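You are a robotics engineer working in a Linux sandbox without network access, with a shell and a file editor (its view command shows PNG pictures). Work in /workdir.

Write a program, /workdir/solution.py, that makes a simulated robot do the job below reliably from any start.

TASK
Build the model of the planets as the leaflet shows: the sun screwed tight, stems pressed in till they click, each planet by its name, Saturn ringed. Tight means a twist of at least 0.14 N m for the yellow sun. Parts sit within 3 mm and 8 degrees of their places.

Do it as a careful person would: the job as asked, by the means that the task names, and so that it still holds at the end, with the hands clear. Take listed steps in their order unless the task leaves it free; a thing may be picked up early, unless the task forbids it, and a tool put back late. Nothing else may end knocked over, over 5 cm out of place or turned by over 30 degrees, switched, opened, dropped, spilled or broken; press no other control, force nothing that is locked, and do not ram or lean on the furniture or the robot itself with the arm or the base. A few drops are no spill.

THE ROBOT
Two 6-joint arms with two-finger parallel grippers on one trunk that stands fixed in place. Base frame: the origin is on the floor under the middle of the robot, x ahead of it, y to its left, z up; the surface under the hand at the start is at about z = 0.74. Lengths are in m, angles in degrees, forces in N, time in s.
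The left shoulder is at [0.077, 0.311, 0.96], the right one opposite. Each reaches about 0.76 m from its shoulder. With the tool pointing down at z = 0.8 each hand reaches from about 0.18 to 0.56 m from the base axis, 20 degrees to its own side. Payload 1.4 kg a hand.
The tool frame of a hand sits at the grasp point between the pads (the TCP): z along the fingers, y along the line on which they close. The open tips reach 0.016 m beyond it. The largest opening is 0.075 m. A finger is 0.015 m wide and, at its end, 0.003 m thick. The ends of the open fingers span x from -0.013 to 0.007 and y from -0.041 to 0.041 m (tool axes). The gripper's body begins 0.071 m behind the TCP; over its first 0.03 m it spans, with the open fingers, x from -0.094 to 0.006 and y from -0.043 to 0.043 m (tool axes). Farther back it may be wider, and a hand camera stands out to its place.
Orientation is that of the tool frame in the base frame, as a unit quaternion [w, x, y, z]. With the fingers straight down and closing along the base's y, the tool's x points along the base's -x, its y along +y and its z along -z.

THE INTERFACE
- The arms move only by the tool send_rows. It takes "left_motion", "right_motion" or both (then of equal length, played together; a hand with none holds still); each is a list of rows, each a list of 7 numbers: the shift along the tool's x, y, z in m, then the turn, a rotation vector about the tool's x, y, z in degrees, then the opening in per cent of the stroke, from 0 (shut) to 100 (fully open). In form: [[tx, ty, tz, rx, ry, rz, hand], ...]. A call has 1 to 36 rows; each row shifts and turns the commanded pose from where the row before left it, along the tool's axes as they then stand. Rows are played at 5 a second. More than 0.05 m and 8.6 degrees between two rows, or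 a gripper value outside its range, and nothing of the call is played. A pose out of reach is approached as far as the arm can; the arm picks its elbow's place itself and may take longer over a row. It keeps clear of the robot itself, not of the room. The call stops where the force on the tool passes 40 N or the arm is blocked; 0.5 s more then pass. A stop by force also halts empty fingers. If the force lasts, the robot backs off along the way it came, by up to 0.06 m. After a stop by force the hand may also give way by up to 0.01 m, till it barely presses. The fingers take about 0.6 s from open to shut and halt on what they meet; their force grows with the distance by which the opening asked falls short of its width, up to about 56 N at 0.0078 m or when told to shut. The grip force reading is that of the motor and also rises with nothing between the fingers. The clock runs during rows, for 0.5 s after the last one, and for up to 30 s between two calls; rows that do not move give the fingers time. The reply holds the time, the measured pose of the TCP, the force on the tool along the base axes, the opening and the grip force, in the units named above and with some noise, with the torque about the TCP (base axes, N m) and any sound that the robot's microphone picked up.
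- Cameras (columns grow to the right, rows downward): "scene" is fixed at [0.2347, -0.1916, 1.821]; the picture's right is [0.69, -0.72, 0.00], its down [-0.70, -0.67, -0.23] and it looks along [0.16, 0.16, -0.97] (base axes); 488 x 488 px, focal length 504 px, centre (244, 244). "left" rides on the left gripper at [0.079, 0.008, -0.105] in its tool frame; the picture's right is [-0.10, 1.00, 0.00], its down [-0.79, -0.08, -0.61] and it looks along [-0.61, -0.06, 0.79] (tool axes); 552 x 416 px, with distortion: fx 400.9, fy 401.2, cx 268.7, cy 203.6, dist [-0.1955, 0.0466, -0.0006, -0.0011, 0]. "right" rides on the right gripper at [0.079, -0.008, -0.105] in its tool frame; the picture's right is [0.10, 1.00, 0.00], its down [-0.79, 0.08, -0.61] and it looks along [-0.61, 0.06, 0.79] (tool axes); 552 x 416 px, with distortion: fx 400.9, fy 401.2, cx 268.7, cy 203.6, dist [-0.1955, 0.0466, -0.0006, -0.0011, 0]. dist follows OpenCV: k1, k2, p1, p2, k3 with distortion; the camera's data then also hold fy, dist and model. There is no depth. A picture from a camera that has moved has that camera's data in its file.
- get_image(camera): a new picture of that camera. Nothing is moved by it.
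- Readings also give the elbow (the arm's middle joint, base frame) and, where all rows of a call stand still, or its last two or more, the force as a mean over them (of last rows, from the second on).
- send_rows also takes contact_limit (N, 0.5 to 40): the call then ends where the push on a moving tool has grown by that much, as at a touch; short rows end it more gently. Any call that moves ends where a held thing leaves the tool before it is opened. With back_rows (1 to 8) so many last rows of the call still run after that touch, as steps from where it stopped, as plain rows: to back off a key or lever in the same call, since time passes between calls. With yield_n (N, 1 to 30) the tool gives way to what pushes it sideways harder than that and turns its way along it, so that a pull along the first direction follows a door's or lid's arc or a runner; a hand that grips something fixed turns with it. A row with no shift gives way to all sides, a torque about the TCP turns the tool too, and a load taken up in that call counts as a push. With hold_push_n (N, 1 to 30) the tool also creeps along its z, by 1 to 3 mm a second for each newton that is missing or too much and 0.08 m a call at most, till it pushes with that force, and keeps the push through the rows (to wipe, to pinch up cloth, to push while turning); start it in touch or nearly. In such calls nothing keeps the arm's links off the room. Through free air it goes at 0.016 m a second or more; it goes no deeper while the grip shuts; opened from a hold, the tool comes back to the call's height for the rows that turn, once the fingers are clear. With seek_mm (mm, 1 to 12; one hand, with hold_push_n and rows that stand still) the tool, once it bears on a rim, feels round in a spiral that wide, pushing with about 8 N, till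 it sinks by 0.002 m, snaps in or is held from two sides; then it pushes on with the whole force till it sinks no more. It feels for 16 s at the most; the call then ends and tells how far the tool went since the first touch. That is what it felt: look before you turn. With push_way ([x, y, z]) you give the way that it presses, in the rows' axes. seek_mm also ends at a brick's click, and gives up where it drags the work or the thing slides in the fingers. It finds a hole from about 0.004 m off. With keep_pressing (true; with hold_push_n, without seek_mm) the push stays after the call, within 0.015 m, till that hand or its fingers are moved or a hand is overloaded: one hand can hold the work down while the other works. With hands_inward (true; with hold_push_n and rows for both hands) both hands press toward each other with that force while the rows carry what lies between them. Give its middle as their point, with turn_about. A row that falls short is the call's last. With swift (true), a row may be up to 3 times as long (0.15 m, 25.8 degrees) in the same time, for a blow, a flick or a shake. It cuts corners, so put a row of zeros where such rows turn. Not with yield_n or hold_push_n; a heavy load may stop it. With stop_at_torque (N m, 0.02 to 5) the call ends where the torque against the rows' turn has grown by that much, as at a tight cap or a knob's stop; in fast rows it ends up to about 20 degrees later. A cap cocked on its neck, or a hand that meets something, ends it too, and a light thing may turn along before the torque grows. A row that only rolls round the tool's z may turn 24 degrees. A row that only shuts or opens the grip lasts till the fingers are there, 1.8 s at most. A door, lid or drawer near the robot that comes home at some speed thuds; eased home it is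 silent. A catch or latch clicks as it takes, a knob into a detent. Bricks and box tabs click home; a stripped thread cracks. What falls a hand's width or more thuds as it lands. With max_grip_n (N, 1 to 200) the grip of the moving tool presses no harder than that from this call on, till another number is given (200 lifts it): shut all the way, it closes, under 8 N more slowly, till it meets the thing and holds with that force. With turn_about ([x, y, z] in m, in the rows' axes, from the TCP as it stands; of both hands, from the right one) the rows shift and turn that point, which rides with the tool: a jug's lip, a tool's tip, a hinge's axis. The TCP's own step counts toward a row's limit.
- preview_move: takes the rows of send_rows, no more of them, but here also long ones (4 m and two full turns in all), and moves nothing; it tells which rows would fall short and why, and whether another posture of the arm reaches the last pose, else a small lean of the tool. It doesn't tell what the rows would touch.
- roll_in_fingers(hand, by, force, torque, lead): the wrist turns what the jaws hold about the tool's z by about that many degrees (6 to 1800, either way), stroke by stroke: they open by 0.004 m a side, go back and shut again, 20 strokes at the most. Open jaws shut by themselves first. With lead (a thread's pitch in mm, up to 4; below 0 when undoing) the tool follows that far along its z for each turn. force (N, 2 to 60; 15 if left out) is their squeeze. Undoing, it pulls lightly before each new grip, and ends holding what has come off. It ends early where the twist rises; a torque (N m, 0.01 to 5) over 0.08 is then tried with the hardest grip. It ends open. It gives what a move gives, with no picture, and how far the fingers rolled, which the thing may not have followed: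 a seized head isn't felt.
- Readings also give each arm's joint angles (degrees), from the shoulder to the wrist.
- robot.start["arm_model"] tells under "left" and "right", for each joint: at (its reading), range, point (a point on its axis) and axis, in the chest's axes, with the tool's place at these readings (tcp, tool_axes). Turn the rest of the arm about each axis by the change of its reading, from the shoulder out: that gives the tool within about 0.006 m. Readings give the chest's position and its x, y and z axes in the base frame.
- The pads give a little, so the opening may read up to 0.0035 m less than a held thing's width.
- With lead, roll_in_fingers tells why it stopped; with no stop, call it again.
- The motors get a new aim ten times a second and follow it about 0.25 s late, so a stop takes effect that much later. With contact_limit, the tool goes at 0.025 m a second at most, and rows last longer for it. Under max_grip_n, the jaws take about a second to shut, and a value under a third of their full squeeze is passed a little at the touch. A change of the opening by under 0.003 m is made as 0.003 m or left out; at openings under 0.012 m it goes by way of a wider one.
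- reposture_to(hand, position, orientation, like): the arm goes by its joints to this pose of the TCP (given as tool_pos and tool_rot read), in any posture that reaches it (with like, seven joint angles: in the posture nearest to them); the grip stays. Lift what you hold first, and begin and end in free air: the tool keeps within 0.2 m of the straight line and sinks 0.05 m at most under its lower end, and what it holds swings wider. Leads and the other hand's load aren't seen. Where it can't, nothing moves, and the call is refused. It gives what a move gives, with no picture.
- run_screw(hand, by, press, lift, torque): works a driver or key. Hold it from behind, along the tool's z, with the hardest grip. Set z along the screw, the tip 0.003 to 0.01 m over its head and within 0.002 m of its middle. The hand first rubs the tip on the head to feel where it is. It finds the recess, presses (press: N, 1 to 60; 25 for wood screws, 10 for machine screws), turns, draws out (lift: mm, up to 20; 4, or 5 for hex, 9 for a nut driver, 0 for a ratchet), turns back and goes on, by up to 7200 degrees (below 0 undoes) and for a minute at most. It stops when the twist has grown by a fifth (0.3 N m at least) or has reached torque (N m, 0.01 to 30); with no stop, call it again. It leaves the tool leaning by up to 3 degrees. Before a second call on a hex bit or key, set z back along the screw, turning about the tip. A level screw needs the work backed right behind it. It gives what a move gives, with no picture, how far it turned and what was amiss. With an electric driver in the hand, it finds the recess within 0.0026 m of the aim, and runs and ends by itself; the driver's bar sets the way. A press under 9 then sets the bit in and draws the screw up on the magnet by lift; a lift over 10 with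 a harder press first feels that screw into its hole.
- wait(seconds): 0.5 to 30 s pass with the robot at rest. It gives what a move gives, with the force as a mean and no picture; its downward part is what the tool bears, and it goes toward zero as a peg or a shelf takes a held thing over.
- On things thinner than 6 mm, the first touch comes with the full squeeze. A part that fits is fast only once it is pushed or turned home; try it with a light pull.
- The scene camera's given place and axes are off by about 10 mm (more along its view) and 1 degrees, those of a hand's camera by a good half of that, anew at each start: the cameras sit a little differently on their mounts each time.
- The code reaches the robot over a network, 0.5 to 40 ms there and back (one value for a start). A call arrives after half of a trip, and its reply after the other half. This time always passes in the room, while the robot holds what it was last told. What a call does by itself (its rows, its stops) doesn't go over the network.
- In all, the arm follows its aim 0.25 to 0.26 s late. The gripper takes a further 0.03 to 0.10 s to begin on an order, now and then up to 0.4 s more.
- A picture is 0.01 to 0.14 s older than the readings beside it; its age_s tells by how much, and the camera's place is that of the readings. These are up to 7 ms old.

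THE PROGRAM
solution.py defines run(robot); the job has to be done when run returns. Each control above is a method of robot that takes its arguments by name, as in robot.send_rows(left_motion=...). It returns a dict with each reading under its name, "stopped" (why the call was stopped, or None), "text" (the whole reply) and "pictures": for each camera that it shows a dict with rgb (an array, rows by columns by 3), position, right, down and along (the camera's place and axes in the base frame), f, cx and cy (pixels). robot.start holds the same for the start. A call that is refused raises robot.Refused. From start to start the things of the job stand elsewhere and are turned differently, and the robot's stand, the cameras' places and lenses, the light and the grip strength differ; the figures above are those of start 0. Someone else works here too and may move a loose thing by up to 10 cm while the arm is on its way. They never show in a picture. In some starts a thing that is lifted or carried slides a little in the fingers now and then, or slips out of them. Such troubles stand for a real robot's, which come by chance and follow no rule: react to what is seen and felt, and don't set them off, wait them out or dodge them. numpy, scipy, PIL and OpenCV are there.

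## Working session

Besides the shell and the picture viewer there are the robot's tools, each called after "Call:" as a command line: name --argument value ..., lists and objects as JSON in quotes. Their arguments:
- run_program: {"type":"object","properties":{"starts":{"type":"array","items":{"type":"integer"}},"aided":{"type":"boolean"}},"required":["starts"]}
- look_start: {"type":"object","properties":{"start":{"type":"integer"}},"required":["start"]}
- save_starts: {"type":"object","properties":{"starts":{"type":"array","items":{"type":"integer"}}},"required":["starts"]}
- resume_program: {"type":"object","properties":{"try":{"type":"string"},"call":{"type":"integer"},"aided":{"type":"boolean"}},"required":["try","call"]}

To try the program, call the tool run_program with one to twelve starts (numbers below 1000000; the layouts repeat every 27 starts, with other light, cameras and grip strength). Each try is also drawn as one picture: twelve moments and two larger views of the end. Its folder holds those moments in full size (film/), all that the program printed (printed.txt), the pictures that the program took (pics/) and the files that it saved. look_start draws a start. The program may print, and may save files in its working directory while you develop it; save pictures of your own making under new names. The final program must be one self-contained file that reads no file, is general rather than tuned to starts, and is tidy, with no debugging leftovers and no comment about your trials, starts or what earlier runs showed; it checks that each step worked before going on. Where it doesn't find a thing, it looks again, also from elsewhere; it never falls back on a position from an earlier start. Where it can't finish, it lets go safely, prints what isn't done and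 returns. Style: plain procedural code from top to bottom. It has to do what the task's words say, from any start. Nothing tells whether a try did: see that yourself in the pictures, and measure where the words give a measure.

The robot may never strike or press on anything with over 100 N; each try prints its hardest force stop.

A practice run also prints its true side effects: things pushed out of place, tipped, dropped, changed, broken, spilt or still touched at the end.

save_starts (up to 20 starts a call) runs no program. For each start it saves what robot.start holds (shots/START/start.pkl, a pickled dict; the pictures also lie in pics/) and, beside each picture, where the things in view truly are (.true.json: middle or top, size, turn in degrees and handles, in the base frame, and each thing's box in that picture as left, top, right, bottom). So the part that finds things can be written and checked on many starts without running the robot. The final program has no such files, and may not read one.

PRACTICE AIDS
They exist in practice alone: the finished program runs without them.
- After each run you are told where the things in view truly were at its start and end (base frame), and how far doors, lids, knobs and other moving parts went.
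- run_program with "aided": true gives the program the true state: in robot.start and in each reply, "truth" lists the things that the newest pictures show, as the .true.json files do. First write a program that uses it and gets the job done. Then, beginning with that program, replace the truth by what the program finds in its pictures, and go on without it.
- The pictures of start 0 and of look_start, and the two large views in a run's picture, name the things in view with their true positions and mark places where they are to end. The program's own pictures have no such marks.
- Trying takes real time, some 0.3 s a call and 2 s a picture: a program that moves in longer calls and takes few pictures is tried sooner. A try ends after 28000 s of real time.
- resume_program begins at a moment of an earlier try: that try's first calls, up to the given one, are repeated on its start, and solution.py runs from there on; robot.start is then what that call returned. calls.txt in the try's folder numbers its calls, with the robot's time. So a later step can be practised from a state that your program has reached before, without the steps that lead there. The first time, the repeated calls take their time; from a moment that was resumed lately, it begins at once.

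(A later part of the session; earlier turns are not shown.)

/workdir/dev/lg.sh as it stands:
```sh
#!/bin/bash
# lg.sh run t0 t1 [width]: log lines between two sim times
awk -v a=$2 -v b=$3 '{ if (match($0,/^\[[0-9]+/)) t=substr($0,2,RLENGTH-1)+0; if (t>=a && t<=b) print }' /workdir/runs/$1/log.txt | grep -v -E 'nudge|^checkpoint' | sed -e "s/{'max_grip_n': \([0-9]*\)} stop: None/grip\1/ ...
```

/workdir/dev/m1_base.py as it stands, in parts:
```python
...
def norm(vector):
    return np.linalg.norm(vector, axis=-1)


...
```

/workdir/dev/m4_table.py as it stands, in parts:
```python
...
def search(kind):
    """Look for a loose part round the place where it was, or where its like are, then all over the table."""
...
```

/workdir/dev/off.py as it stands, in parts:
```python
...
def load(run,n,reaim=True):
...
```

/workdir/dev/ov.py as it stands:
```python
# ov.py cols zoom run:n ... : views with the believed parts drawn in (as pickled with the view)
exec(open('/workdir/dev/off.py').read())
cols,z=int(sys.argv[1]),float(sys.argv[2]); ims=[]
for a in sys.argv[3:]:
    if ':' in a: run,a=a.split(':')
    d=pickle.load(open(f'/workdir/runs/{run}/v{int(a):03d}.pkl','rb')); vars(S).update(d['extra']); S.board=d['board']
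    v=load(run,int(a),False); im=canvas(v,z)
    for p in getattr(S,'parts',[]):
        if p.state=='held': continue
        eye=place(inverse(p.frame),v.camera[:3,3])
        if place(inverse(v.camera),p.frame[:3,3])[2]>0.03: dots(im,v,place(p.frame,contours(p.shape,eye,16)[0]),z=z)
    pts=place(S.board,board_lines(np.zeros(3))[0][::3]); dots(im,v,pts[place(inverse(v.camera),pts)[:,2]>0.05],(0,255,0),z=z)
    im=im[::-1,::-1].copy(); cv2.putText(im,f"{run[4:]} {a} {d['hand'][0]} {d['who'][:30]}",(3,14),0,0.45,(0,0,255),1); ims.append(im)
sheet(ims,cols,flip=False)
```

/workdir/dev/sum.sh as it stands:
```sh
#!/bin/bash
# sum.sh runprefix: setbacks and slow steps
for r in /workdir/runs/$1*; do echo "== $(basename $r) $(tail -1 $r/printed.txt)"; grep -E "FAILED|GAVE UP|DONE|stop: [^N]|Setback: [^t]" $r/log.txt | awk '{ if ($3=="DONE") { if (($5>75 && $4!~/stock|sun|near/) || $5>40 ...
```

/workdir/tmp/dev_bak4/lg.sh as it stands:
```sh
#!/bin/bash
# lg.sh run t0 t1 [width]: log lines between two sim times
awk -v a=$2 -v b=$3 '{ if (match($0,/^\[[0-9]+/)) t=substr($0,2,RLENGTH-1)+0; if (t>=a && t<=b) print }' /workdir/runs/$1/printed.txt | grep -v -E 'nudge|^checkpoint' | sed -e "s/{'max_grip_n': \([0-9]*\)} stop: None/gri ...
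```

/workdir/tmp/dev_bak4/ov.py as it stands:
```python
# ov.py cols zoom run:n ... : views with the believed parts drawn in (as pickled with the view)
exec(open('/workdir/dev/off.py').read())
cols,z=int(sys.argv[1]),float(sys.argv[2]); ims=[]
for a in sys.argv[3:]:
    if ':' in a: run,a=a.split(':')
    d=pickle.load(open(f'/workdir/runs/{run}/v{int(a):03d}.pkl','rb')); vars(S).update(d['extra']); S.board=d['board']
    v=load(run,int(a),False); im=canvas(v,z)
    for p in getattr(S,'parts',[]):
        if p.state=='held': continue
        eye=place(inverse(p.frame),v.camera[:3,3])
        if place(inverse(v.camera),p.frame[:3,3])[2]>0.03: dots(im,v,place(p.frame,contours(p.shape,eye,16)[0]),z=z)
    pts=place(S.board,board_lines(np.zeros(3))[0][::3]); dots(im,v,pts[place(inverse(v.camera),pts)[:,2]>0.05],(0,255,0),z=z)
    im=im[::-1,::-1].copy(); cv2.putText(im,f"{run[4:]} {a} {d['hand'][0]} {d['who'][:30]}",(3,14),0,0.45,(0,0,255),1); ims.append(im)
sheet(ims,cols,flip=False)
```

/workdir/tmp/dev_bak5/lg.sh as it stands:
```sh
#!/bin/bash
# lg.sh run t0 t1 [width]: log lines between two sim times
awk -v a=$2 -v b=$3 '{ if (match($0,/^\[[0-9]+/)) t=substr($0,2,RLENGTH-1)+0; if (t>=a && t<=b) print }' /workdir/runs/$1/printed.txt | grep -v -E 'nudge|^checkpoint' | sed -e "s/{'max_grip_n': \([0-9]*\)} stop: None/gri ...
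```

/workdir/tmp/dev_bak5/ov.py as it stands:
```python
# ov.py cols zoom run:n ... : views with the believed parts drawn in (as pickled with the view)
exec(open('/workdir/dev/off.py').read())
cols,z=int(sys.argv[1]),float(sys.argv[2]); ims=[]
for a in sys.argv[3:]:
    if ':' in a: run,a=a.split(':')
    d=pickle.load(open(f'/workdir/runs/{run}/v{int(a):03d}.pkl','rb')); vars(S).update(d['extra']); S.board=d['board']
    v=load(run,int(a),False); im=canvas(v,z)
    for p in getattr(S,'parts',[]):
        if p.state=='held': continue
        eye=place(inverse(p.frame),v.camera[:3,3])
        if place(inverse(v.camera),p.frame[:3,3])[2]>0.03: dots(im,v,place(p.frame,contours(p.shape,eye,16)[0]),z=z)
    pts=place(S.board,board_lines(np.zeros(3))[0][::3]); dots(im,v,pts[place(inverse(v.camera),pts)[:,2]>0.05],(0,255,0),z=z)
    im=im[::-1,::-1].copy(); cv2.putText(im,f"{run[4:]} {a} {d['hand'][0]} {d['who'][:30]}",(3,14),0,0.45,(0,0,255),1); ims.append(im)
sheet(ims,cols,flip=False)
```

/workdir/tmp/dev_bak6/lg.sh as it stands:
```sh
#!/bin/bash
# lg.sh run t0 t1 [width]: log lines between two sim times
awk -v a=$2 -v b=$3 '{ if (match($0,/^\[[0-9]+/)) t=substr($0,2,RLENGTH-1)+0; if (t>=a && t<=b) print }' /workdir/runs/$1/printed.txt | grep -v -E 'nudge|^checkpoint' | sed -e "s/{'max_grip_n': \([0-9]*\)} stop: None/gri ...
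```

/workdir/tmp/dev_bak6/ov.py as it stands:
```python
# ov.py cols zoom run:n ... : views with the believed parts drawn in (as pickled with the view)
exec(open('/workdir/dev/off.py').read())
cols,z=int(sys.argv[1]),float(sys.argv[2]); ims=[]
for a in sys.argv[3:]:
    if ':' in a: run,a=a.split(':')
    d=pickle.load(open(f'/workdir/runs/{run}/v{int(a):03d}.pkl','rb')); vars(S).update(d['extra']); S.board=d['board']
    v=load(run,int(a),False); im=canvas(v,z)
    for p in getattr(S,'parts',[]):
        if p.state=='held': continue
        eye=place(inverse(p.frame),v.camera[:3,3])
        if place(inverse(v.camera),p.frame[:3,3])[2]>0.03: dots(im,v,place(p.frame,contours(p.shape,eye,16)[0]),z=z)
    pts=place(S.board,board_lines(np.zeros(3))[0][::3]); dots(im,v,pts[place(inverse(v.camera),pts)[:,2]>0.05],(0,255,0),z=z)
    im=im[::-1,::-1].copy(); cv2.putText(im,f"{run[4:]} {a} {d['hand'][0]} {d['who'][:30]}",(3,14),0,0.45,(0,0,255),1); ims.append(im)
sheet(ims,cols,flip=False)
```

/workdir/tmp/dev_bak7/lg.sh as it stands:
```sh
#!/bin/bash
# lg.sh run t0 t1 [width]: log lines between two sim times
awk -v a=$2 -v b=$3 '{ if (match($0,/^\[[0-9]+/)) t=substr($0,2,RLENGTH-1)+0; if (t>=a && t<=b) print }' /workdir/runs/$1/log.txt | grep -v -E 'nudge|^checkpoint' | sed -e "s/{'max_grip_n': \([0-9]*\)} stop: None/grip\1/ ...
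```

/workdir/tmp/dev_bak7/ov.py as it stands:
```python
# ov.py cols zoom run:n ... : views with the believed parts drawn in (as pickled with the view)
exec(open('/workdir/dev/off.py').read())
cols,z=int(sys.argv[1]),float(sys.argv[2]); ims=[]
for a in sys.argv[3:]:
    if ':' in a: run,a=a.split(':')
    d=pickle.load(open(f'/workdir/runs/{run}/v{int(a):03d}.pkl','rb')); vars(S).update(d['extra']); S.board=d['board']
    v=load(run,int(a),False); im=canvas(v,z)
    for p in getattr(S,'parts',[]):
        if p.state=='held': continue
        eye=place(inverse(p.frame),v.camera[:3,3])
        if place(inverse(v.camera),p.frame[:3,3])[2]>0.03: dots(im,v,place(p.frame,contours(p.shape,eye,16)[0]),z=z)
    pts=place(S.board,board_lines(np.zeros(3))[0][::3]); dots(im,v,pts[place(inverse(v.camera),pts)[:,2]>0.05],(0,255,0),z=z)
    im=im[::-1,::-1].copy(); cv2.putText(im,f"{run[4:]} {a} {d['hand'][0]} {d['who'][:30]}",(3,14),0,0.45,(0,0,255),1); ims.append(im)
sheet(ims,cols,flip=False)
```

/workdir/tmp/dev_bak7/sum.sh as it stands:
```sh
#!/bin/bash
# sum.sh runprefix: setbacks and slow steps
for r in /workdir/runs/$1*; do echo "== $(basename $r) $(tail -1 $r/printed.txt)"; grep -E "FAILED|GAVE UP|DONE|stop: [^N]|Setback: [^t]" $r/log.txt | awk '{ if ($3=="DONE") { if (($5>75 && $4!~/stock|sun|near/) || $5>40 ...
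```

Call:
run_program --starts '[140,145,147,135,136,137,139]' --aided true

```text
start 140: the program ran to its end; ended at 2246 s after 1640 calls; force stops 0; side effects: none; picture: runs/044_start140/film.png
truly, at the start (base frame, m): planet board middle [0.518, 0.134, 0.77], turned -116.0 degrees; grey planet middle [0.505, -0.2, 0.754], turned -90.0 degrees; cream planet middle [0.44, -0.12, 0.757], turned -90.0 degrees; blue planet middle [0.573, -0.2, 0.757], turned -90.0 degrees; red planet middle [0.505, -0.12, 0.755], turned -90.0 degrees; orange planet middle [0.645, -0.12, 0.766], turned -90.0 degrees; planet ring middle [0.632, 0.46, 0.755], turned -90.0 degrees; beige planet middle [0.645, -0.2, 0.762], turned -90.0 degrees; teal planet middle [0.44, -0.2, 0.76], turned -90.0 degrees; purple planet middle [0.573, -0.12, 0.759], turned -90.0 degrees; short silver stem middle [0.435, 0.346, 0.751], turned 94.0 degrees; long gold stem middle [0.435, 0.45, 0.786], turned -90.0 degrees; short silver stem middle [0.48, 0.38, 0.771], turned -90.0 degrees; long gold stem middle [0.48, 0.45, 0.786], turned -90.0 degrees; short silver stem middle [0.525, 0.38, 0.771], turned -90.0 degrees; long gold stem middle [0.525, 0.45, 0.786], turned -90.0 degrees
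truly, at the end (base frame, m): planet board middle [0.358, 0.105, 0.77], turned -68.0 degrees; cream planet middle [0.379, 0.173, 0.833], turned -60.0 degrees; blue planet middle [0.311, 0.114, 0.803], turned -42.0 degrees; red planet middle [0.4, 0.123, 0.831], turned -61.0 degrees; orange planet middle [0.337, 0.053, 0.812], turned -54.0 degrees; planet ring middle [0.428, 0.058, 0.838], turned -161.0 degrees; beige planet middle [0.426, 0.058, 0.838], turned -58.0 degrees; teal planet middle [0.365, -0.016, 0.806], turned -60.0 degrees; purple planet middle [0.454, -0.009, 0.835], turned -103.0 degrees; short silver stem middle [0.365, -0.016, 0.775], turned -11.0 degrees; long gold stem middle [0.379, 0.173, 0.79], turned -135.0 degrees; short silver stem middle [0.292, 0.162, 0.775], turned -134.0 degrees; long gold stem middle [0.4, 0.123, 0.79], turned -138.0 degrees; long gold stem middle [0.427, 0.058, 0.79], turned -142.0 degrees; short silver stem middle [0.337, 0.053, 0.775], turned -143.0 degrees; long gold stem middle [0.454, -0.009, 0.79], turned -145.0 degrees
Setback: the loose stem is not where it was
Setback: the loose stem could not be taken
Setback: the short part is not where it was
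Setback: the short part is not where it was
The model is built.

start 145: the program ran to its end; ended at 2005 s after 1519 calls; force stops 0; side effects: none; picture: runs/044_start145/film.png
truly, at the start (base frame, m): planet board middle [0.443, 0.191, 0.77], turned 21.0 degrees; grey planet middle [0.499, -0.155, 0.754], turned -90.0 degrees; cream planet middle [0.435, -0.075, 0.757], turned -90.0 degrees; blue planet middle [0.567, -0.156, 0.757], turned -90.0 degrees; red planet middle [0.5, -0.075, 0.755], turned -90.0 degrees; orange planet middle [0.64, -0.076, 0.766], turned -90.0 degrees; planet ring middle [0.633, 0.501, 0.755], turned -89.0 degrees; beige planet middle [0.639, -0.156, 0.762], turned -90.0 degrees; teal planet middle [0.434, -0.155, 0.76], turned -90.0 degrees; purple planet middle [0.568, -0.076, 0.759], turned -90.0 degrees; short silver stem middle [0.288, 0.414, 0.746], turned 173.0 degrees; long gold stem middle [0.436, 0.489, 0.786], turned -89.0 degrees; short silver stem middle [0.482, 0.419, 0.771], turned -89.0 degrees; long gold stem middle [0.481, 0.489, 0.786], turned -89.0 degrees; short silver stem middle [0.527, 0.42, 0.771], turned -89.0 degrees; long gold stem middle [0.526, 0.49, 0.786], turned -89.0 degrees
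truly, at the end (base frame, m): planet board middle [0.363, 0.04, 0.77], turned 42.0 degrees; grey planet middle [0.331, -0.042, 0.8], turned -62.0 degrees; cream planet middle [0.292, 0.036, 0.833], turned -65.0 degrees; blue planet middle [0.37, -0.007, 0.803], turned -60.0 degrees; red planet middle [0.332, 0.073, 0.831], turned -82.0 degrees; orange planet middle [0.42, 0.038, 0.812], turned -56.0 degrees; planet ring middle [0.384, 0.121, 0.838], turned -161.0 degrees; beige planet middle [0.384, 0.121, 0.838], turned -50.0 degrees; teal planet middle [0.475, 0.088, 0.806], turned -85.0 degrees; purple planet middle [0.438, 0.169, 0.835], turned -71.0 degrees; short silver stem middle [0.475, 0.088, 0.775], turned 47.0 degrees; long gold stem middle [0.292, 0.037, 0.79], turned -170.0 degrees; short silver stem middle [0.332, -0.042, 0.775], turned 172.0 degrees; long gold stem middle [0.333, 0.074, 0.79], turned -156.0 degrees; short silver stem middle [0.37, -0.007, 0.775], turned -149.0 degrees; long gold stem middle [0.384, 0.121, 0.79], turned -138.0 degrees
Setback: the short part is not where it was
Setback: the short part is not where it was
The model is built.

start 147: the program ran to its end; ended at 1749 s after 1362 calls; force stops 0; side effects: none; picture: runs/044_start147/film.png
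truly, at the start (base frame, m): planet board middle [0.439, 0.067, 0.77], turned 163.0 degrees; cream planet middle [0.433, -0.18, 0.757], turned -92.0 degrees; blue planet middle [0.563, -0.264, 0.757], turned -92.0 degrees; red planet middle [0.498, -0.182, 0.755], turned -92.0 degrees; orange planet middle [0.638, -0.187, 0.766], turned -92.0 degrees; planet ring middle [0.632, 0.41, 0.755], turned -90.0 degrees; beige planet middle [0.635, -0.267, 0.762], turned -92.0 degrees; teal planet middle [0.431, -0.26, 0.76], turned -92.0 degrees; purple planet middle [0.566, -0.184, 0.759], turned -92.0 degrees; short silver stem middle [0.24, 0.297, 0.746], turned 119.0 degrees; long gold stem middle [0.435, 0.4, 0.786], turned -90.0 degrees; short silver stem middle [0.48, 0.33, 0.771], turned -90.0 degrees; long gold stem middle [0.48, 0.4, 0.786], turned -90.0 degrees; short silver stem middle [0.525, 0.33, 0.771], turned -90.0 degrees; long gold stem middle [0.525, 0.4, 0.786], turned -90.0 degrees; short silver stem middle [0.57, 0.33, 0.771], turned -90.0 degrees
truly, at the end (base frame, m): planet board middle [0.376, 0.026, 0.77], turned 140.0 degrees; cream planet middle [0.388, -0.044, 0.833], turned -69.0 degrees; red planet middle [0.346, -0.008, 0.831], turned -108.0 degrees; orange planet middle [0.371, 0.082, 0.812], turned -39.0 degrees; planet ring middle [0.292, 0.038, 0.838], turned 179.0 degrees; beige planet middle [0.293, 0.037, 0.838], turned -35.0 degrees; teal planet middle [0.314, 0.131, 0.806], turned -33.0 degrees; purple planet middle [0.239, 0.083, 0.835], turned -76.0 degrees; short silver stem middle [0.314, 0.131, 0.775], turned 165.0 degrees; long gold stem middle [0.389, -0.044, 0.79], turned -152.0 degrees; long gold stem middle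 [0.347, -0.008, 0.79], turned -150.0 degrees; long gold stem middle [0.294, 0.037, 0.79], turned -151.0 degrees; short silver stem middle [0.372, 0.082, 0.775], turned -130.0 degrees; long gold stem middle [0.239, 0.084, 0.79], turned 176.0 degrees; teal t-shirt middle [0.492, 0.637, 0.784], its own corners (two of the hem, then the upper outer ends) [[0.398, 0.63, 0.743], [0.502, 0.656, 0.742], [0.411, 0.509, 0.752], [0.423, 0.697, 0.741]], the middle of its top edge [0.602, 0.606, 0.745], 12% lying open; stem tray middle [0.54, 0.369, 0.748], turned -90.0 degrees
Setback: the sun is not where it was
Setback: the Uranus part is not where it was
Setback: no hand can bring the Uranus part to its place
The model is built.

start 135: the program ran to its end; ended at 1626 s after 1298 calls; force stops 0; side effects: none; picture: runs/044_start135/film.png
truly, at the start (base frame, m): planet board middle [0.437, 0.004, 0.77], turned -168.0 degrees; grey planet middle [0.516, -0.325, 0.754], turned -90.0 degrees; cream planet middle [0.451, -0.245, 0.757], turned -90.0 degrees; blue planet middle [0.584, -0.326, 0.757], turned -90.0 degrees; red planet middle [0.516, -0.245, 0.755], turned -90.0 degrees; orange planet middle [0.656, -0.246, 0.766], turned -90.0 degrees; planet ring middle [0.635, 0.358, 0.755], turned -92.0 degrees; beige planet middle [0.656, -0.326, 0.762], turned -90.0 degrees; purple planet middle [0.584, -0.246, 0.759], turned -90.0 degrees; short silver stem middle [0.358, 0.221, 0.746], turned 57.0 degrees; long gold stem middle [0.437, 0.354, 0.786], turned -92.0 degrees; short silver stem middle [0.48, 0.283, 0.771], turned -92.0 degrees; long gold stem middle [0.482, 0.353, 0.786], turned -92.0 degrees; short silver stem middle [0.525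, 0.282, 0.771], turned -92.0 degrees; long gold stem middle [0.527, 0.352, 0.786], turned -92.0 degrees; short silver stem middle [0.57, 0.28, 0.771], turned -92.0 degrees
truly, at the end (base frame, m): planet board middle [0.389, 0.066, 0.77], turned -145.0 degrees; grey planet middle [0.43, 0.143, 0.8], turned -34.0 degrees; cream planet middle [0.46, 0.061, 0.833], turned -57.0 degrees; blue planet middle [0.387, 0.113, 0.803], turned -36.0 degrees; red planet middle [0.415, 0.029, 0.831], turned -114.0 degrees; orange planet middle [0.333, 0.076, 0.812], turned -42.0 degrees; planet ring middle [0.357, -0.01, 0.838], turned -96.0 degrees; beige planet middle [0.357, -0.011, 0.838], turned -42.0 degrees; teal planet middle [0.272, 0.032, 0.806], turned -29.0 degrees; purple planet middle [0.299, -0.053, 0.835], turned 12.0 degrees; short silver stem middle [0.272, 0.032, 0.775], turned 118.0 degrees; long gold stem middle [0.46, 0.061, 0.79], turned -131.0 degrees; short silver stem middle [0.43, 0.143, 0.775], turned -152.0 degrees; long gold stem middle [0.415, 0.029, 0.79], turned -138.0 degrees; short silver stem middle [0.387, 0.113, 0.775], turned -120.0 degrees; long gold stem middle [0.358, -0.011, 0.79], turned -146.0 degrees
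Setback: the fingers did not get down to the ring part
The model is built.

start 136: the program did not end by itself; ended at 130 s after 76 calls; force stops 0; side effects: none; picture: runs/044_start136/film.png
truly, at the start (base frame, m): planet board middle [0.465, -0.035, 0.77], turned 137.0 degrees; grey planet middle [0.505, -0.35, 0.754], turned -90.0 degrees; cream planet middle [0.44, -0.27, 0.757], turned -90.0 degrees; blue planet middle [0.573, -0.35, 0.757], turned -90.0 degrees; red planet middle [0.505, -0.27, 0.755], turned -90.0 degrees; orange planet middle [0.645, -0.27, 0.766], turned -90.0 degrees; planet ring middle [0.634, 0.289, 0.755], turned -89.0 degrees; beige planet middle [0.645, -0.35, 0.762], turned -90.0 degrees; teal planet middle [0.44, -0.35, 0.76], turned -90.0 degrees; purple planet middle [0.573, -0.27, 0.759], turned -90.0 degrees; short silver stem middle [0.347, 0.221, 0.746], turned -128.0 degrees; long gold stem middle [0.437, 0.275, 0.786], turned -89.0 degrees; short silver stem middle [0.484, 0.206, 0.771], turned -89.0 degrees; long gold stem middle [0.482, 0.276, 0.786], turned -89.0 degrees; short silver stem middle [0.529, 0.207, 0.771], turned -89.0 degrees; long gold stem middle [0.527, 0.277, 0.786], turned -89.0 degrees
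truly, at the end (base frame, m): planet board middle [0.465, -0.035, 0.77], turned 137.0 degrees; grey planet middle [0.505, -0.35, 0.754], turned -90.0 degrees; cream planet middle [0.44, -0.27, 0.757], turned -90.0 degrees; blue planet middle [0.573, -0.35, 0.757], turned -90.0 degrees; red planet middle [0.505, -0.27, 0.755], turned -90.0 degrees; orange planet middle [0.645, -0.27, 0.766], turned -90.0 degrees; planet ring middle [0.634, 0.289, 0.755], turned -89.0 degrees; beige planet middle [0.645, -0.35, 0.762], turned -90.0 degrees; teal planet middle [0.44, -0.35, 0.76], turned -90.0 degrees; purple planet middle [0.573, -0.27, 0.759], turned -90.0 degrees; short silver stem middle [0.347, 0.221, 0.746], turned -128.0 degrees; long gold stem middle [0.437, 0.275, 0.786], turned -89.0 degrees; short silver stem middle [0.484, 0.206, 0.771], turned -89.0 degrees; long gold stem middle [0.482, 0.276, 0.786], turned -89.0 degrees; short silver stem middle [0.529, 0.207, 0.771], turned -89.0 degrees; long gold stem middle [0.527, 0.277, 0.786], turned -89.0 degrees

start 137: the program ran to its end; ended at 1782 s after 1386 calls; force stops 0; side effects: none; picture: runs/044_start137/film.png
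truly, at the start (base frame, m): planet board middle [0.457, 0.165, 0.77], turned -19.0 degrees; grey planet middle [0.496, -0.205, 0.754], turned -90.0 degrees; cream planet middle [0.431, -0.125, 0.757], turned -90.0 degrees; blue planet middle [0.564, -0.205, 0.757], turned -90.0 degrees; red planet middle [0.496, -0.125, 0.755], turned -90.0 degrees; orange planet middle [0.636, -0.125, 0.766], turned -90.0 degrees; planet ring middle [0.632, 0.46, 0.755], turned -90.0 degrees; beige planet middle [0.636, -0.205, 0.762], turned -90.0 degrees; teal planet middle [0.431, -0.205, 0.76], turned -90.0 degrees; purple planet middle [0.564, -0.125, 0.759], turned -90.0 degrees; short silver stem middle [0.346, 0.383, 0.746], turned 96.0 degrees; long gold stem middle [0.435, 0.45, 0.786], turned -90.0 degrees; short silver stem middle [0.48, 0.38, 0.771], turned -90.0 degrees; long gold stem middle [0.48, 0.45, 0.786], turned -90.0 degrees; short silver stem middle [0.525, 0.38, 0.771], turned -90.0 degrees; long gold stem middle [0.525, 0.45, 0.786], turned -90.0 degrees
truly, at the end (base frame, m): planet board middle [0.369, -0.007, 0.77], turned 21.0 degrees; grey planet middle [0.31, -0.072, 0.8], turned -70.0 degrees; cream planet middle [0.301, 0.015, 0.833], turned -63.0 degrees; blue planet middle [0.359, -0.053, 0.803], turned -60.0 degrees; red planet middle [0.353, 0.035, 0.831], turned -102.0 degrees; orange planet middle [0.421, -0.029, 0.812], turned -69.0 degrees; planet ring middle [0.417, 0.062, 0.838], turned -170.0 degrees; beige planet middle [0.418, 0.061, 0.838], turned -52.0 degrees; teal planet middle [0.491, -0.003, 0.806], turned -68.0 degrees; purple planet middle [0.485, 0.087, 0.835], turned -96.0 degrees; short silver stem middle [0.491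, -0.002, 0.775], turned 134.0 degrees; long gold stem middle [0.301, 0.015, 0.79], turned -159.0 degrees; long gold stem middle [0.353, 0.035, 0.79], turned -149.0 degrees; short silver stem middle [0.359, -0.053, 0.775], turned -149.0 degrees; long gold stem middle [0.418, 0.061, 0.79], turned -140.0 degrees; short silver stem middle [0.421, -0.029, 0.775], turned -141.0 degrees
Setback: no hand can bring the ring part to its place
Setback: the ring part was missed
Setback: the Earth part is not where it was
The model is built.

start 139: the program ran to its end; ended at 1609 s after 1246 calls; force stops 0; side effects: none; picture: runs/044_start139/film.png
truly, at the start (base frame, m): planet board middle [0.51, 0.087, 0.77], turned -94.0 degrees; grey planet middle [0.497, -0.269, 0.754], turned -90.0 degrees; cream planet middle [0.432, -0.189, 0.757], turned -90.0 degrees; blue planet middle [0.565, -0.269, 0.757], turned -90.0 degrees; red planet middle [0.497, -0.189, 0.755], turned -90.0 degrees; orange planet middle [0.637, -0.188, 0.766], turned -90.0 degrees; planet ring middle [0.632, 0.41, 0.755], turned -90.0 degrees; beige planet middle [0.637, -0.268, 0.762], turned -90.0 degrees; teal planet middle [0.432, -0.269, 0.76], turned -90.0 degrees; purple planet middle [0.565, -0.189, 0.759], turned -90.0 degrees; short silver stem middle [0.329, 0.355, 0.746], turned 180.0 degrees; long gold stem middle [0.435, 0.4, 0.786], turned -90.0 degrees; short silver stem middle [0.48, 0.33, 0.771], turned -90.0 degrees; long gold stem middle [0.48, 0.4, 0.786], turned -90.0 degrees; short silver stem middle [0.525, 0.33, 0.771], turned -90.0 degrees; long gold stem middle [0.525, 0.4, 0.786], turned -90.0 degrees
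truly, at the end (base frame, m): planet board middle [0.353, 0.057, 0.77], turned -51.0 degrees; grey planet middle [0.273, 0.092, 0.8], turned -14.0 degrees; cream planet middle [0.353, 0.128, 0.833], turned -42.0 degrees; blue planet middle [0.306, 0.051, 0.803], turned -41.0 degrees; red planet middle [0.388, 0.085, 0.831], turned -99.0 degrees; orange planet middle [0.348, 0.001, 0.812], turned -55.0 degrees; planet ring middle [0.432, 0.031, 0.838], turned -167.0 degrees; beige planet middle [0.432, 0.031, 0.838], turned -13.0 degrees; teal planet middle [0.395, -0.057, 0.806], turned -50.0 degrees; purple planet middle [0.478, -0.025, 0.835], turned -119.0 degrees; short silver stem middle [0.395, -0.058, 0.775], turned 163.0 degrees; long gold stem middle [0.354, 0.128, 0.79], turned -134.0 degrees; long gold stem middle [0.388, 0.085, 0.79], turned -136.0 degrees; long gold stem middle [0.433, 0.031, 0.79], turned -138.0 degrees; short silver stem middle [0.348, 0.001, 0.775], turned -142.0 degrees; long gold stem middle [0.478, -0.025, 0.79], turned -139.0 degrees
Setback: the loose stem is not where it was
The model is built.
```

```bash
cd /workdir/dev; ls ../runs/044_start136 | grep -v '^v' | head; tail -3 ../runs/044_start136/calls.txt | cut -c1-200; cat ../runs/044_start136/printed.txt | tail -5; tail -2 ../runs/044_start136/log.txt; dmesg 2>/dev/null | tail -3; free -m; ./sum.sh 044 120
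```

```text
calls.txt
film
film.png
log.txt
pics
printed.txt
solution.py
74 126.7 s get_image
75 129.8 s send_rows
76 129.9 s get_image
               total        used        free      shared  buff/cache   available
Mem:            3984         361        3621          13         244        3622
Swap:              0           0           0
== 044_start135 The model is built.
[1132 set_stem_Uranus 188
[1352 c1057] FAILED the fingers did not get down to the ring part take<take<fetch<set_ring<traced
[1412 set_ring 82
== 044_start136 
== 044_start137 The model is built.
[784 set_stem_Mars 93
[1194 set_stem_Uranus 145
[1385 c1068] FAILED no hand can bring the ring part to its place plan_transfer<fetch<set_ring<traced<persist
[1419 c1094] FAILED the ring part was missed take<take<fetch<set_ring<traced
[1556 set_ring 171
[1618 c1233] FAILED the Earth part is not where it was come_to<take<take<fetch<set_planet
== 044_start139 The model is built.
[1008 c726] FAILED the loose stem is not where it was examine<take_lying<stand_up<fetch<set_stem
[1164 set_stem_Uranus 191
== 044_start140 The model is built.
[1066 c764] FAILED the loose stem is not where it was examine<take_lying<stand_up<fetch<set_stem
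[1228 c873] FAILED the loose stem could not be taken take_lying<stand_up<fetch<set_stem<traced
[1480 c1035] FAILED the short part is not where it was come_to<take<take<fetch<set_stem
[1489 c1044] FAILED the short part is not where it was come_to<take<take<fetch<set_stem
[1776 set_stem_Uranus 848
== 044_start145 The model is built.
[254 c131] FAILED the ring part was not found search<take_stock<take_stock<persist<persist
[1233 c911] FAILED the short part is not where it was come_to<take<take<fetch<set_stem
[1243 c920] FAILED the short part is not where it was come_to<take<take<fetch<set_stem
[1539 set_stem_Uranus 461
== 044_start147 The model is built.
[310 c172] FAILED the sun is not where it was measure_sun<take_sun<screw_sun<traced<persist
[628 screw_sun 403
[774 set_stem_Mars 93
[1165 set_stem_Uranus 150
[1546 c1225] FAILED the Uranus part is not where it was come_to<take<take<fetch<set_planet
[1554 c1233] FAILED no hand can bring the Uranus part to its place plan_transfer<fetch<set_planet<traced<persist
[1684 set_planet_Uranus 144
```

```bash
cd /workdir/dev; ./lg.sh 044_start145 1212 1234 160 | grep -v racks | tail -12; echo; ./lg.sh 044_start140 1460 1481 160 | grep -v racks | tail -12
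```

```text
[1218 c901] push4/0 off [-1.  1.7 -2.3] lean4.2 F [0.0, -1.0, 3.7] T [0.07, -0.15, 0.05]
[1222 c902] push5/1 off [ -8.6 -0.5 -10. ] lean6.3 F [0.9, 0.2, 1.0] T [0.07, -0.07, 0.02]
[1222 c903] v215 short/held q0.61/0.62 s0.57 d[-0. 0. -0.] lean6.3 intool[12.9 -0.1 21.6] gap0.0107
[1222 c903] sunk? True [ 1.3 -0.7 -9.1] est [402.9 422.3 775.9] true ('short silver stem', [0.42, 0.417, 0.772], 7)
[1222 c903] IN short 88
[1223 c904] push5/0 off [ 1.3 0.4 -9.7] lean4.4 F [-0.3, -0.4, 6.2] T [0.01, 0.05, 0.05]
[1223 c905] v216 short/held q0.54/0.53 s0.54 d[-0. 0. -0.] lean4.5 intool[12.8 -0.1 21.6] gap0.0107
[1226 c906] SEAT short [ 2.1 1. -8.4] ('short silver stem', [0.419, 0.417, 0.771], 4)
[1226 c907] l grip200 F [0.0, -0.3, 1.4] gap 0.0255 tool [391.6 420.4 783.9] tilt54.6 cmd-read [-0. -1.7 -5.1]
[1233 c910] travel l [394. 420.4 837.5] head20 tilt15 room59
[1233 c911] v217 short/racked FAIL q0.20 s1.00 at[398.9 422.2 760.1] d[0. 0. 0.] lean0.0 intool[15.6 -0.8 76.5]
[1233 c911] FAILED the short part is not where it was come_to<take<take<fetch<set_stem

[1468 c1025] push4/0 off [-3.1 0.2 -4.6] lean5.8 F [1.1, -0.1, 1.4] T [0.04, -0.16, 0.03]
[1469 c1026] push4/0 off [-4.7 -0.1 -7.6] lean5.8 F [2.4, 0.3, 2.1] T [0.06, -0.18, 0.01]
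[1469 c1027] v238 short/held q0.38!/0.32! s0.59 d[0. 0. 0.] lean5.8 intool[12.9 -0.2 21.3] gap0.0106
[1469 c1027] sunk? True [-1.3 -0.1 -7.5] est [412.7 386. 777.3] true ('short silver stem', [0.425, 0.379, 0.774], 5)
[1469 c1027] IN short 30
[1470 c1028] push5/0 off [ -3.1 -1.2 -10.2] lean5.5 F [0.7, -0.6, 1.9] T [0.04, -0.15, -0.02]
[1470 c1029] v239 short/held q0.56/0.56 s0.59 d[-0. 0. 0.] lean5.3 intool[12.9 -0.2 21.4] gap0.0106
[1472 c1030] SEAT short [-2. -0.9 -9. ] ('short silver stem', [0.422, 0.379, 0.771], 4)
[1473 c1031] l grip200 F [0.5, -0.3, 1.4] gap 0.0258 tool [400.6 383.3 784. ] tilt54.6 cmd-read [-3.7 1.3 -3.9]
[1480 c1034] travel l [406.4 384.2 837.3] head14 tilt15 room58
[1480 c1035] v240 short/racked FAIL q0.24 s1.00 at[411.5 385.5 759.9] d[0. 0. 0.] lean0.0 intool[13.8 0.6 75.7]
[1480 c1035] FAILED the short part is not where it was come_to<take<take<fetch<set_stem
```

```bash
cd /workdir/dev; python3 ov.py 3 1.1 044_start145:216 217 218 044_start140:239 240 241; python3 - <<'EOF'
import pickle
for r,ns in (('044_start145',(216,217)),('044_start140',(239,240))):
    for n in ns:
        d=pickle.load(open(f'/workdir/runs/{r}/v{n}.pkl','rb'))
        print(r,n,[(t['name'],t['centre'],t.get('tilt'),t.get('turn')) for t in d['truth'] if isinstance(t,dict) and 'centre' in t and t['centre'][1]>0.25 and ('stem' in t['name'])])
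EOF
sed -n 905,911p ../runs/044_start145/calls.txt
```

```text
044_start145 216 [('short silver stem', [0.419, 0.417, 0.771], 5, None)]
044_start145 217 [('short silver stem', [0.423, 0.46, 0.751], 90, None)]
044_start140 239 [('short silver stem', [0.423, 0.379, 0.771], 5, None)]
044_start140 240 [('short silver stem', [0.461, 0.397, 0.758], 118, None)]
905 1223.2 s get_image
906 1225.6 s send_rows
907 1226.5 s send_rows
908 1228.0 s send_rows
909 1232.1 s send_rows
910 1232.9 s send_rows
911 1232.9 s get_image
```

View /workdir/tmp/a.png

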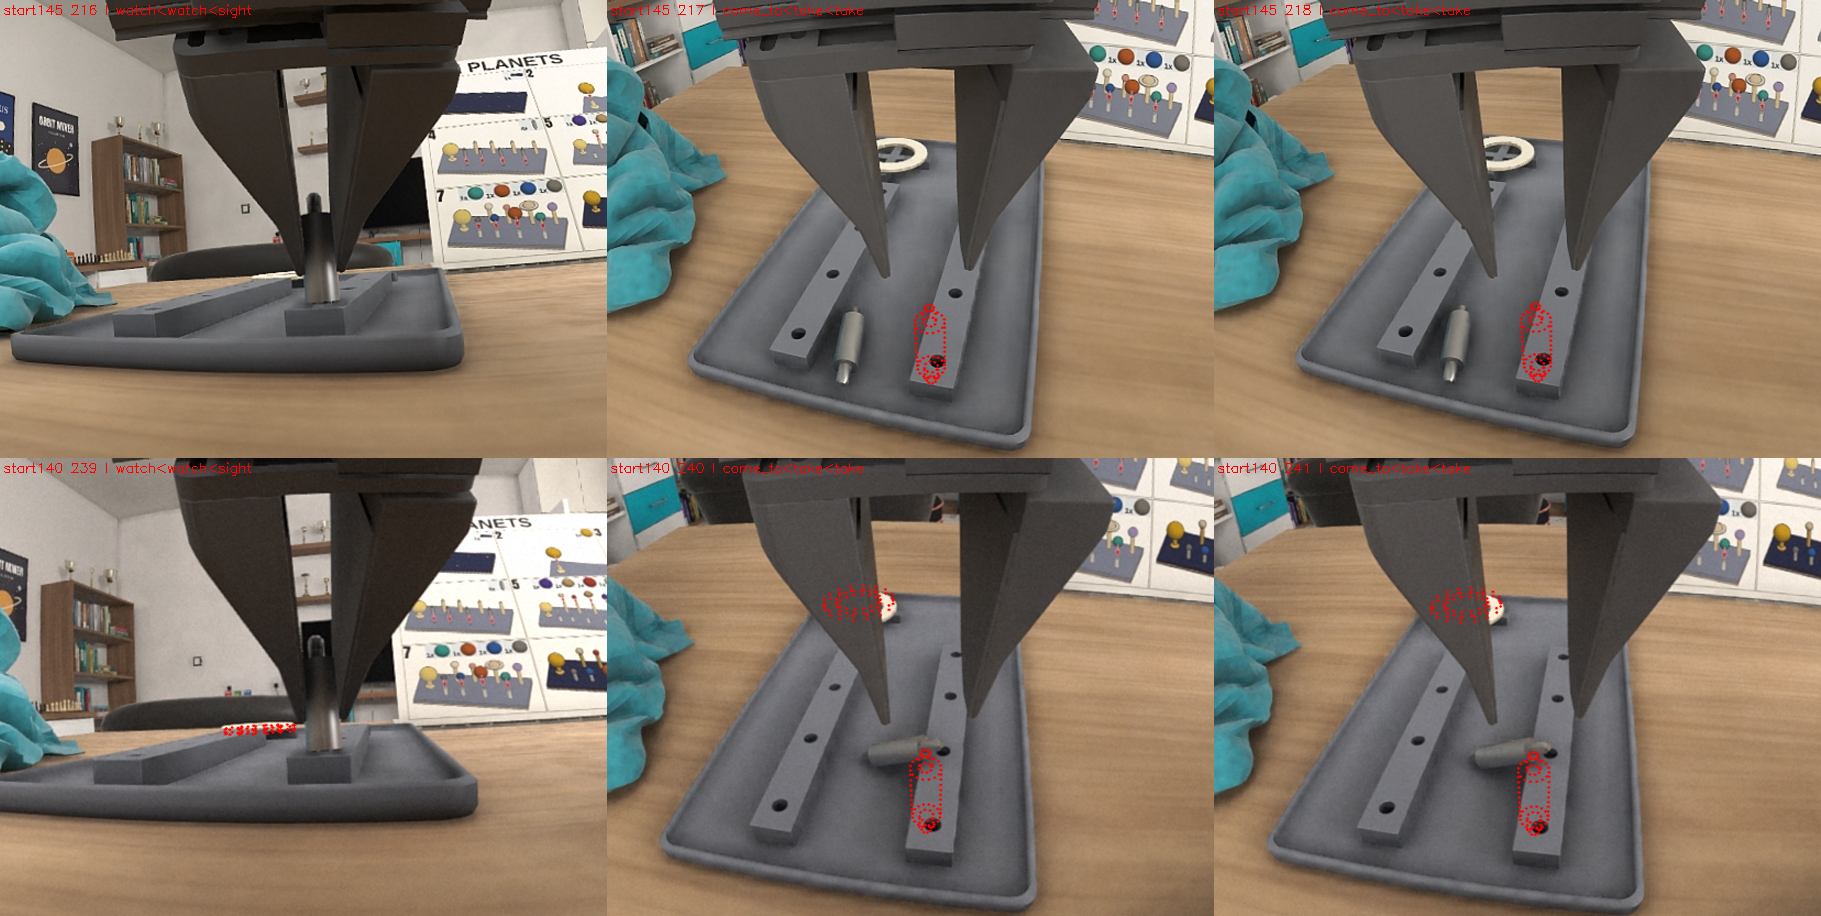

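```bash
cd /workdir/runs; python3 - <<'EOF'
import re,glob
for f in sorted(glob.glob('04[34]*/log.txt')):
    L=open(f).read().split('\n')
    for i,l in enumerate(L):
        if 'SEAT short' in l or 'SEAT long' in l:
            push=[x for x in L[:i] if 'push' in x][-1]; nxt=[x for x in L[i:] if '/racked' in x][:1]
            g=L[i+1]
            print(f[9:12],l.split()[1],re.search(r'lean[\d.]+ F \[.*?\]',push)[0],'|',re.search(r'SEAT \w+ (\[.*?\])',l)[1],l[l.rfind(',',0,l.rfind(']')):],'|',re.search(r'cmd-read \[.*?\]',g)[0][8:] if 'cmd-read' in g else '',re.search(r'racked (\w+ q\S+).*(lean\S+)',nxt[0]).groups() if nxt else '')
EOF
```

```text
113 c519] lean0.8 F [2.4, -0.1, 6.0] | [-0.6 0.1 -9.2] , 0.786], 1) |  [-2.5 2.8 -7. ] ('ok q0.84', 'lean0.8')
113 c604] lean0.5 F [4.5, 1.3, 4.5] | [ -0.2  0.2 -11.1] , 0.786], 1) |  [ 2.1 -1.6 -4.9] ('ok q0.85', 'lean0.9')
113 c1444] lean4.2 F [0.5, 1.1, 6.2] | [ 0.6 1.3 -7.8] , 0.772], 5) |  [-3.  0.2 -8.4] ('FAIL q0.25', 'lean0.0')
118 c977] lean4.2 F [-2.2, -1.4, 9.0] | [-0.1 -0.7 -7.4] , 0.786], 4) |  [-1.3 0.1 -4.6] ('ok q0.85', 'lean1.2')
118 c1623] lean4.4 F [0.5, 0.9, 2.8] | [ 0.9 0.3 -7.9] , 0.772], 4) |  [ 1.7 -1.1 -4. ] ('FAIL q0.25', 'lean0.0')
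118 c1777] lean1.7 F [1.7, 0.9, 6.2] | [ 0.6 1.3 -8.6] , 0.771], 1) |  [-3.5 0.6 -3.9] ('ok q0.69', 'lean0.4')
120 c1038] lean3.1 F [1.1, 0.9, 0.5] | [-11.9 -3.7 -21.2] , 0.786], 55) |  [-3.1 -0.1 -5.5] ('FAIL q0.78', 'lean0.0')
124 c870] lean4.5 F [-1.7, -1.2, 7.2] | [ 0.9 -0.6 -8.5] , 0.771], 5) |  [-1. -1.1 -4.9] ('ok q0.48', 'lean2.3')
128 c837] lean1.3 F [0.0, 0.6, 4.5] | [ 0.8 0.8 -9.4] , 0.771], 1) |  [-2.3 0. -4.1] ('ok q0.84', 'lean0.7')
134 c756] lean4.1 F [1.1, 0.5, 1.2] | [ 0.5 -0.3 -8.8] , 0.772], 4) |  [-1.1 1.5 -3.4] ('ok q0.64', 'lean1.3')
135 c814] lean4.0 F [-0.1, -0.9, 6.5] | [ 3.  1. -9.5] , 0.771], 4) |  [-1.  1.4 -1. ] ('ok q0.74', 'lean1.3')
137 c827] lean1.3 F [1.5, -0.4, 5.7] | [ 3.6  0.2 -11.5] , 0.771], 1) |  [-0.5 2.1 -2.8] ('ok q0.75', 'lean1.0')
139 c805] lean4.3 F [-1.6, -2.2, 6.5] | [ 0.5 -0.7 -8.5] , 0.771], 4) |  [-1.7 0.1 -5.6] ('ok q0.76', 'lean0.6')
140 c1030] lean5.5 F [0.7, -0.6, 1.9] | [-2. -0.9 -9. ] , 0.771], 4) |  [-3.7 1.3 -3.9] ('FAIL q0.24', 'lean0.0')
140 c1187] lean5.0 F [-1.0, -1.1, 5.1] | [ 0.5 0.3 -8.5] , 0.771], 3) |  [-2.8 -2. -0.8] ('ok q0.76', 'lean0.6')
145 c906] lean4.4 F [-0.3, -0.4, 6.2] | [ 2.1 1. -8.4] , 0.771], 4) |  [-0. -1.7 -5.1] ('FAIL q0.20', 'lean0.0')
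145 c1058] lean0.8 F [-0.8, 0.9, 6.3] | [ 1.2 -0.3 -8.9] , 0.772], 1) |  [-1.5 -1.2 -1.9] ('ok q0.76', 'lean0.7')
147 c820] lean4.6 F [-5.1, 1.6, 7.0] | [ 1.7 2.6 -8.4] , 0.771], 4) |  [-1.4 1.3 -3.6] ('ok q0.74', 'lean0.5')
```

```bash
cd /workdir/dev; ./lg.sh 044_start137 1384 1420 150; echo; ./lg.sh 044_start135 1338 1378 150;  echo; ./lg.sh 044_start147 285 311 150
```

```text
[1384 c1066] r grip200 F [0.9, 0.5, 0.1] gap 0.0432 tool [486.8 72.8 840.2] tilt25.4 cmd-read [ 0.1 -0.1 -2.1]
[1385 c1068] v248 Neptune/placed ok q1.00 s1.00 at[491.5 76.9 834.9] d[-1.7 0.4 -1.9] lean0.0 intool[12.3 0. 39.7]
[1385 c1068] shows Neptune 248 True
[1385 c1068] DONE set_planet_Neptune 46 s, wall 1652
[1385 c1068] FAILED no hand can bring the ring part to its place plan_transfer<fetch<set_ring<traced<persist
[1390 c1070] l grip200 F [0.0, -0.5, -1.8] gap 0.0378 tool [273.6 457.5 949.5] tilt5.6 cmd-read [-0.9 1.4 -0.1]
[1393 c1073] r grip200 F [2.2, 2.9, 0.8] gap 0.0551 tool [487.5 73.1 877.4] tilt25.7 cmd-read [-0.2 -0.4 -1.1]
[1407 c1079] travel l [630.8 440.9 818.7] head14 tilt30 room28
[1407 c1080] v250 ring/loose ok q1.00 s0.33 at[644.4 445.4 756.1] d[-2.4 1.1 9.1] lean0.5 intool[17.2 2.8 60. ]
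[1410 c1083] v251 ring/loose ok q0.82 s1.00 at[640.4 446.7 757.9] d[ 2.2 2.3 -3.4] lean0.5 intool[ 9.5 2.3 23.3]
[1414 c1088] l grip200 F [3.2, -0.2, 1.0] gap 0.0637 tool [634.6 445.6 764.2] tilt30.6 cmd-read [-7.6 0.5 -3.1]
[1418 c1093] l grip20 F [1.0, -0.8, -0.3] gap 0.0634 tool [634.1 445.6 764. ] tilt30.4 cmd-read [-13.5 -2.  -4.6]
[1419 c1094] FAILED the ring part was missed take<take<fetch<set_ring<traced

[1342 c1044] travel l [626.9 364.8 811.7] head7 tilt25 room28
[1342 c1045] v237 ring/loose ok q0.81 s0.71 at[625. 361.2 757.9] d[ 7.3 -3.3 -6. ] lean0.8 intool[23.3 -4.2 46.9]
[1345 c1048] v238 ring/loose ok q0.78 s1.00 at[623. 361.3 760.1] d[ 0.9 0.4 -2.8] lean0.5 intool[ 4.5 0.7 22.5]
[1349 c1053] l grip200 F [-1.5, 0.0, -0.8] gap 0.0632 tool [614.2 359.9 770.8] tilt24.4 cmd-read [ 1.8 1.6 -2.1]
[1352 c1057] FAILED the fingers did not get down to the ring part take<take<fetch<set_ring<traced
[1355 c1059] l grip200 F [0.0, -0.9, -0.2] gap 0.075 tool [614.4 360.8 773.9] tilt25.1 cmd-read [2.4 1. 0.9]
[1359 c1062] r grip200 F [-2.2, 2.0, -1.3] gap 0.0551 tool [ 274.8 -459.8 948.5] tilt4.5 cmd-read [-1. -0.4 0.2]
[1367 c1066] travel l [617.4 369.3 814.5] head-44 tilt30 room25
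[1367 c1067] v240 ring/loose ok q0.89 s0.97 at[622.9 363.1 759.2] d[-0.8 -0.7 -0.2] lean0.8 intool[20.7 -0. 55.9]
[1369 c1070] v241 ring/loose ok q0.82 s1.00 at[622.8 361.5 759.1] d[-0.8 -1.2 0.5] lean0.9 intool[ 5.4 -1.1 28.6]
[1374 c1075] l grip200 F [-3.7, -0.1, 1.1] gap 0.063 tool [618.4 367.6 765.8] tilt30.1 cmd-read [-4.5 -3.5 -3.7]
[1378 c1080] l grip20 F [-4.2, 0.0, 2.5] gap 0.0571 tool [614.4 365.7 766.3] tilt29.6 cmd-read [-2.7 -3.7 -0.5]

[285 c158] v55 sun/placed ok q0.85 s1.00 at[473.7 -55.2 825.1] d[-0.1 0.1 -0.2] lean0.0 intool[10.3 -0.2 28.2]
[285 c158] shows sun 55 True
[299 c160] travel r [449.5 -69.5 878.8] head31 tilt0 room7
[299 c161] v56 sun/placed ok q0.81 s1.00 at[470.8 -54. 823.9] d[ 0.5 -0.  0.3] lean0.0 intool[-25.1  1.9 56.4]
[303 c166] v57 sun/placed ok q0.94 s1.00 at[477.6 -56.5 827.2] d[ 0.7 -0.  0.5] lean0.0 intool[-12.3 -5.1 18.7]
[310 c172] v58 sun/placed FAIL q0.17 s0.48 at[478.2 -56.1 827.7] d[0. 0. 0.] lean0.0 intool[ -2. -14.5  5.8]
[310 c172] FAILED the sun is not where it was measure_sun<take_sun<screw_sun<traced<persist
```

```bash
cd /workdir/dev; cat > tr.py <<'EOF'
# tr.py run name: changes of a thing's true place over the views
import pickle,sys,glob,numpy as np
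run=sys.argv[1]
for name in sys.argv[2:]:
    last=None; out=[]
    for f in sorted(glob.glob(f'/workdir/runs/{run}/v*.pkl')):
        d=pickle.load(open(f,'rb'))
        for t in d['truth'] or []:
            if isinstance(t,dict) and name in t['name'] and 'centre' in t and ('stem' not in t['name'] or 'tray' in t['name'] or t['tilt']>25):
                c=np.array(t['centre'])
                if c[2]<0.775 and (last is None or np.linalg.norm(c-last)>0.004): out.append(f"t{d['t']:.0f}:{t['centre']}/{t['tilt']}"); last=c
    print(run[4:],name,' '.join(out))
EOF
python3 tr.py 044_start147 "teal planet" "planet tray"; python3 tr.py 044_start137 "blue planet" "planet tray"; python3 tr.py 044_start139 "short silver"; python3 tr.py 044_start140 "short silver" "stem tray"; ./lg.sh 044_start147 1545 1555 130 | grep Uranus;  ./lg.sh 044_start137 1615 1640 130 | grep Earth/loose; ./lg.sh 044_start140 1040 1230 130 | grep -E "TOOK|FAILED|grip20 "
```

```text
start147 teal planet t8:[0.431, -0.26, 0.76]/0 t225:[0.428, -0.27, 0.76]/0
start147 planet tray 
start137 blue planet t8:[0.564, -0.205, 0.757]/0
start137 planet tray 
start139 short silver t11:[0.329, 0.355, 0.746]/90 t984:[0.295, 0.31, 0.746]/90
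start140 short silver t8:[0.435, 0.346, 0.751]/90 t1006:[0.486, 0.257, 0.746]/90 t1059:[0.509, 0.163, 0.746]/90 t1133:[0.488, 0.258, 0.746]/90 t1480:[0.461, 0.397, 0.758]/118 t1669:[0.318, 0.43, 0.746]/90
start140 stem tray 
[1546 c1225] v286 Uranus/loose FAIL q0.15 s1.00 at[ 418.1 -262.2 759.5] d[0. 0. 0.] lean0.0 intool[ 9.4 -0.3 52.8]
[1546 c1225] FAILED the Uranus part is not where it was come_to<take<take<fetch<set_planet
[1554 c1233] FAILED no hand can bring the Uranus part to its place plan_transfer<fetch<set_planet<traced<persist
[1618 c1233] v297 Earth/loose FAIL q0.54 s1.00 at[ 565.4 -220.8 756. ] d[0. 0. 0.] lean0.0 intool[ 7.8 -0.8 53.5]
[1631 c1244] v299 Earth/loose ok q0.88 s1.00 at[ 563.5 -218.4 758.6] d[-0.5 0.4 -0.2] lean0.0 intool[ 7.8 0.7 56.6]
[1635 c1249] v300 Earth/loose ok q0.94 s1.00 at[ 564.3 -220.5 758.9] d[-0.6 -2.2 -0.3] lean0.0 intool[ 1.5 -2.1 25.3]
[1040 c748] TOOK short left tilt0 room34
[1066 c764] FAILED the loose stem is not where it was examine<take_lying<stand_up<fetch<set_stem
[1116 c795] l grip20 F [-2.2, 1.4, 1.5] gap 0.0109 tool [499.7 165.3 757.1] tilt-0.0 cmd-read [-3.3 0.3 -3.8]
[1118 c797] TOOK short left tilt0 room34
[1163 c827] l grip20 F [-2.0, 0.8, 1.8] gap 0.0112 tool [477.9 267.7 756.9] tilt-0.1 cmd-read [-7.1 0.8 -5.3]
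[1166 c829] TOOK short left tilt0 room35
[1212 c863] l grip20 F [-0.3, 0.5, -1.0] gap 0.0109 tool [477.9 267.2 758.9] tilt-0.1 cmd-read [-0.6 -1.4 -1.6]
[1215 c865] TOOK short left tilt0 room35
[1228 c873] FAILED the loose stem could not be taken take_lying<stand_up<fetch<set_stem<traced
```

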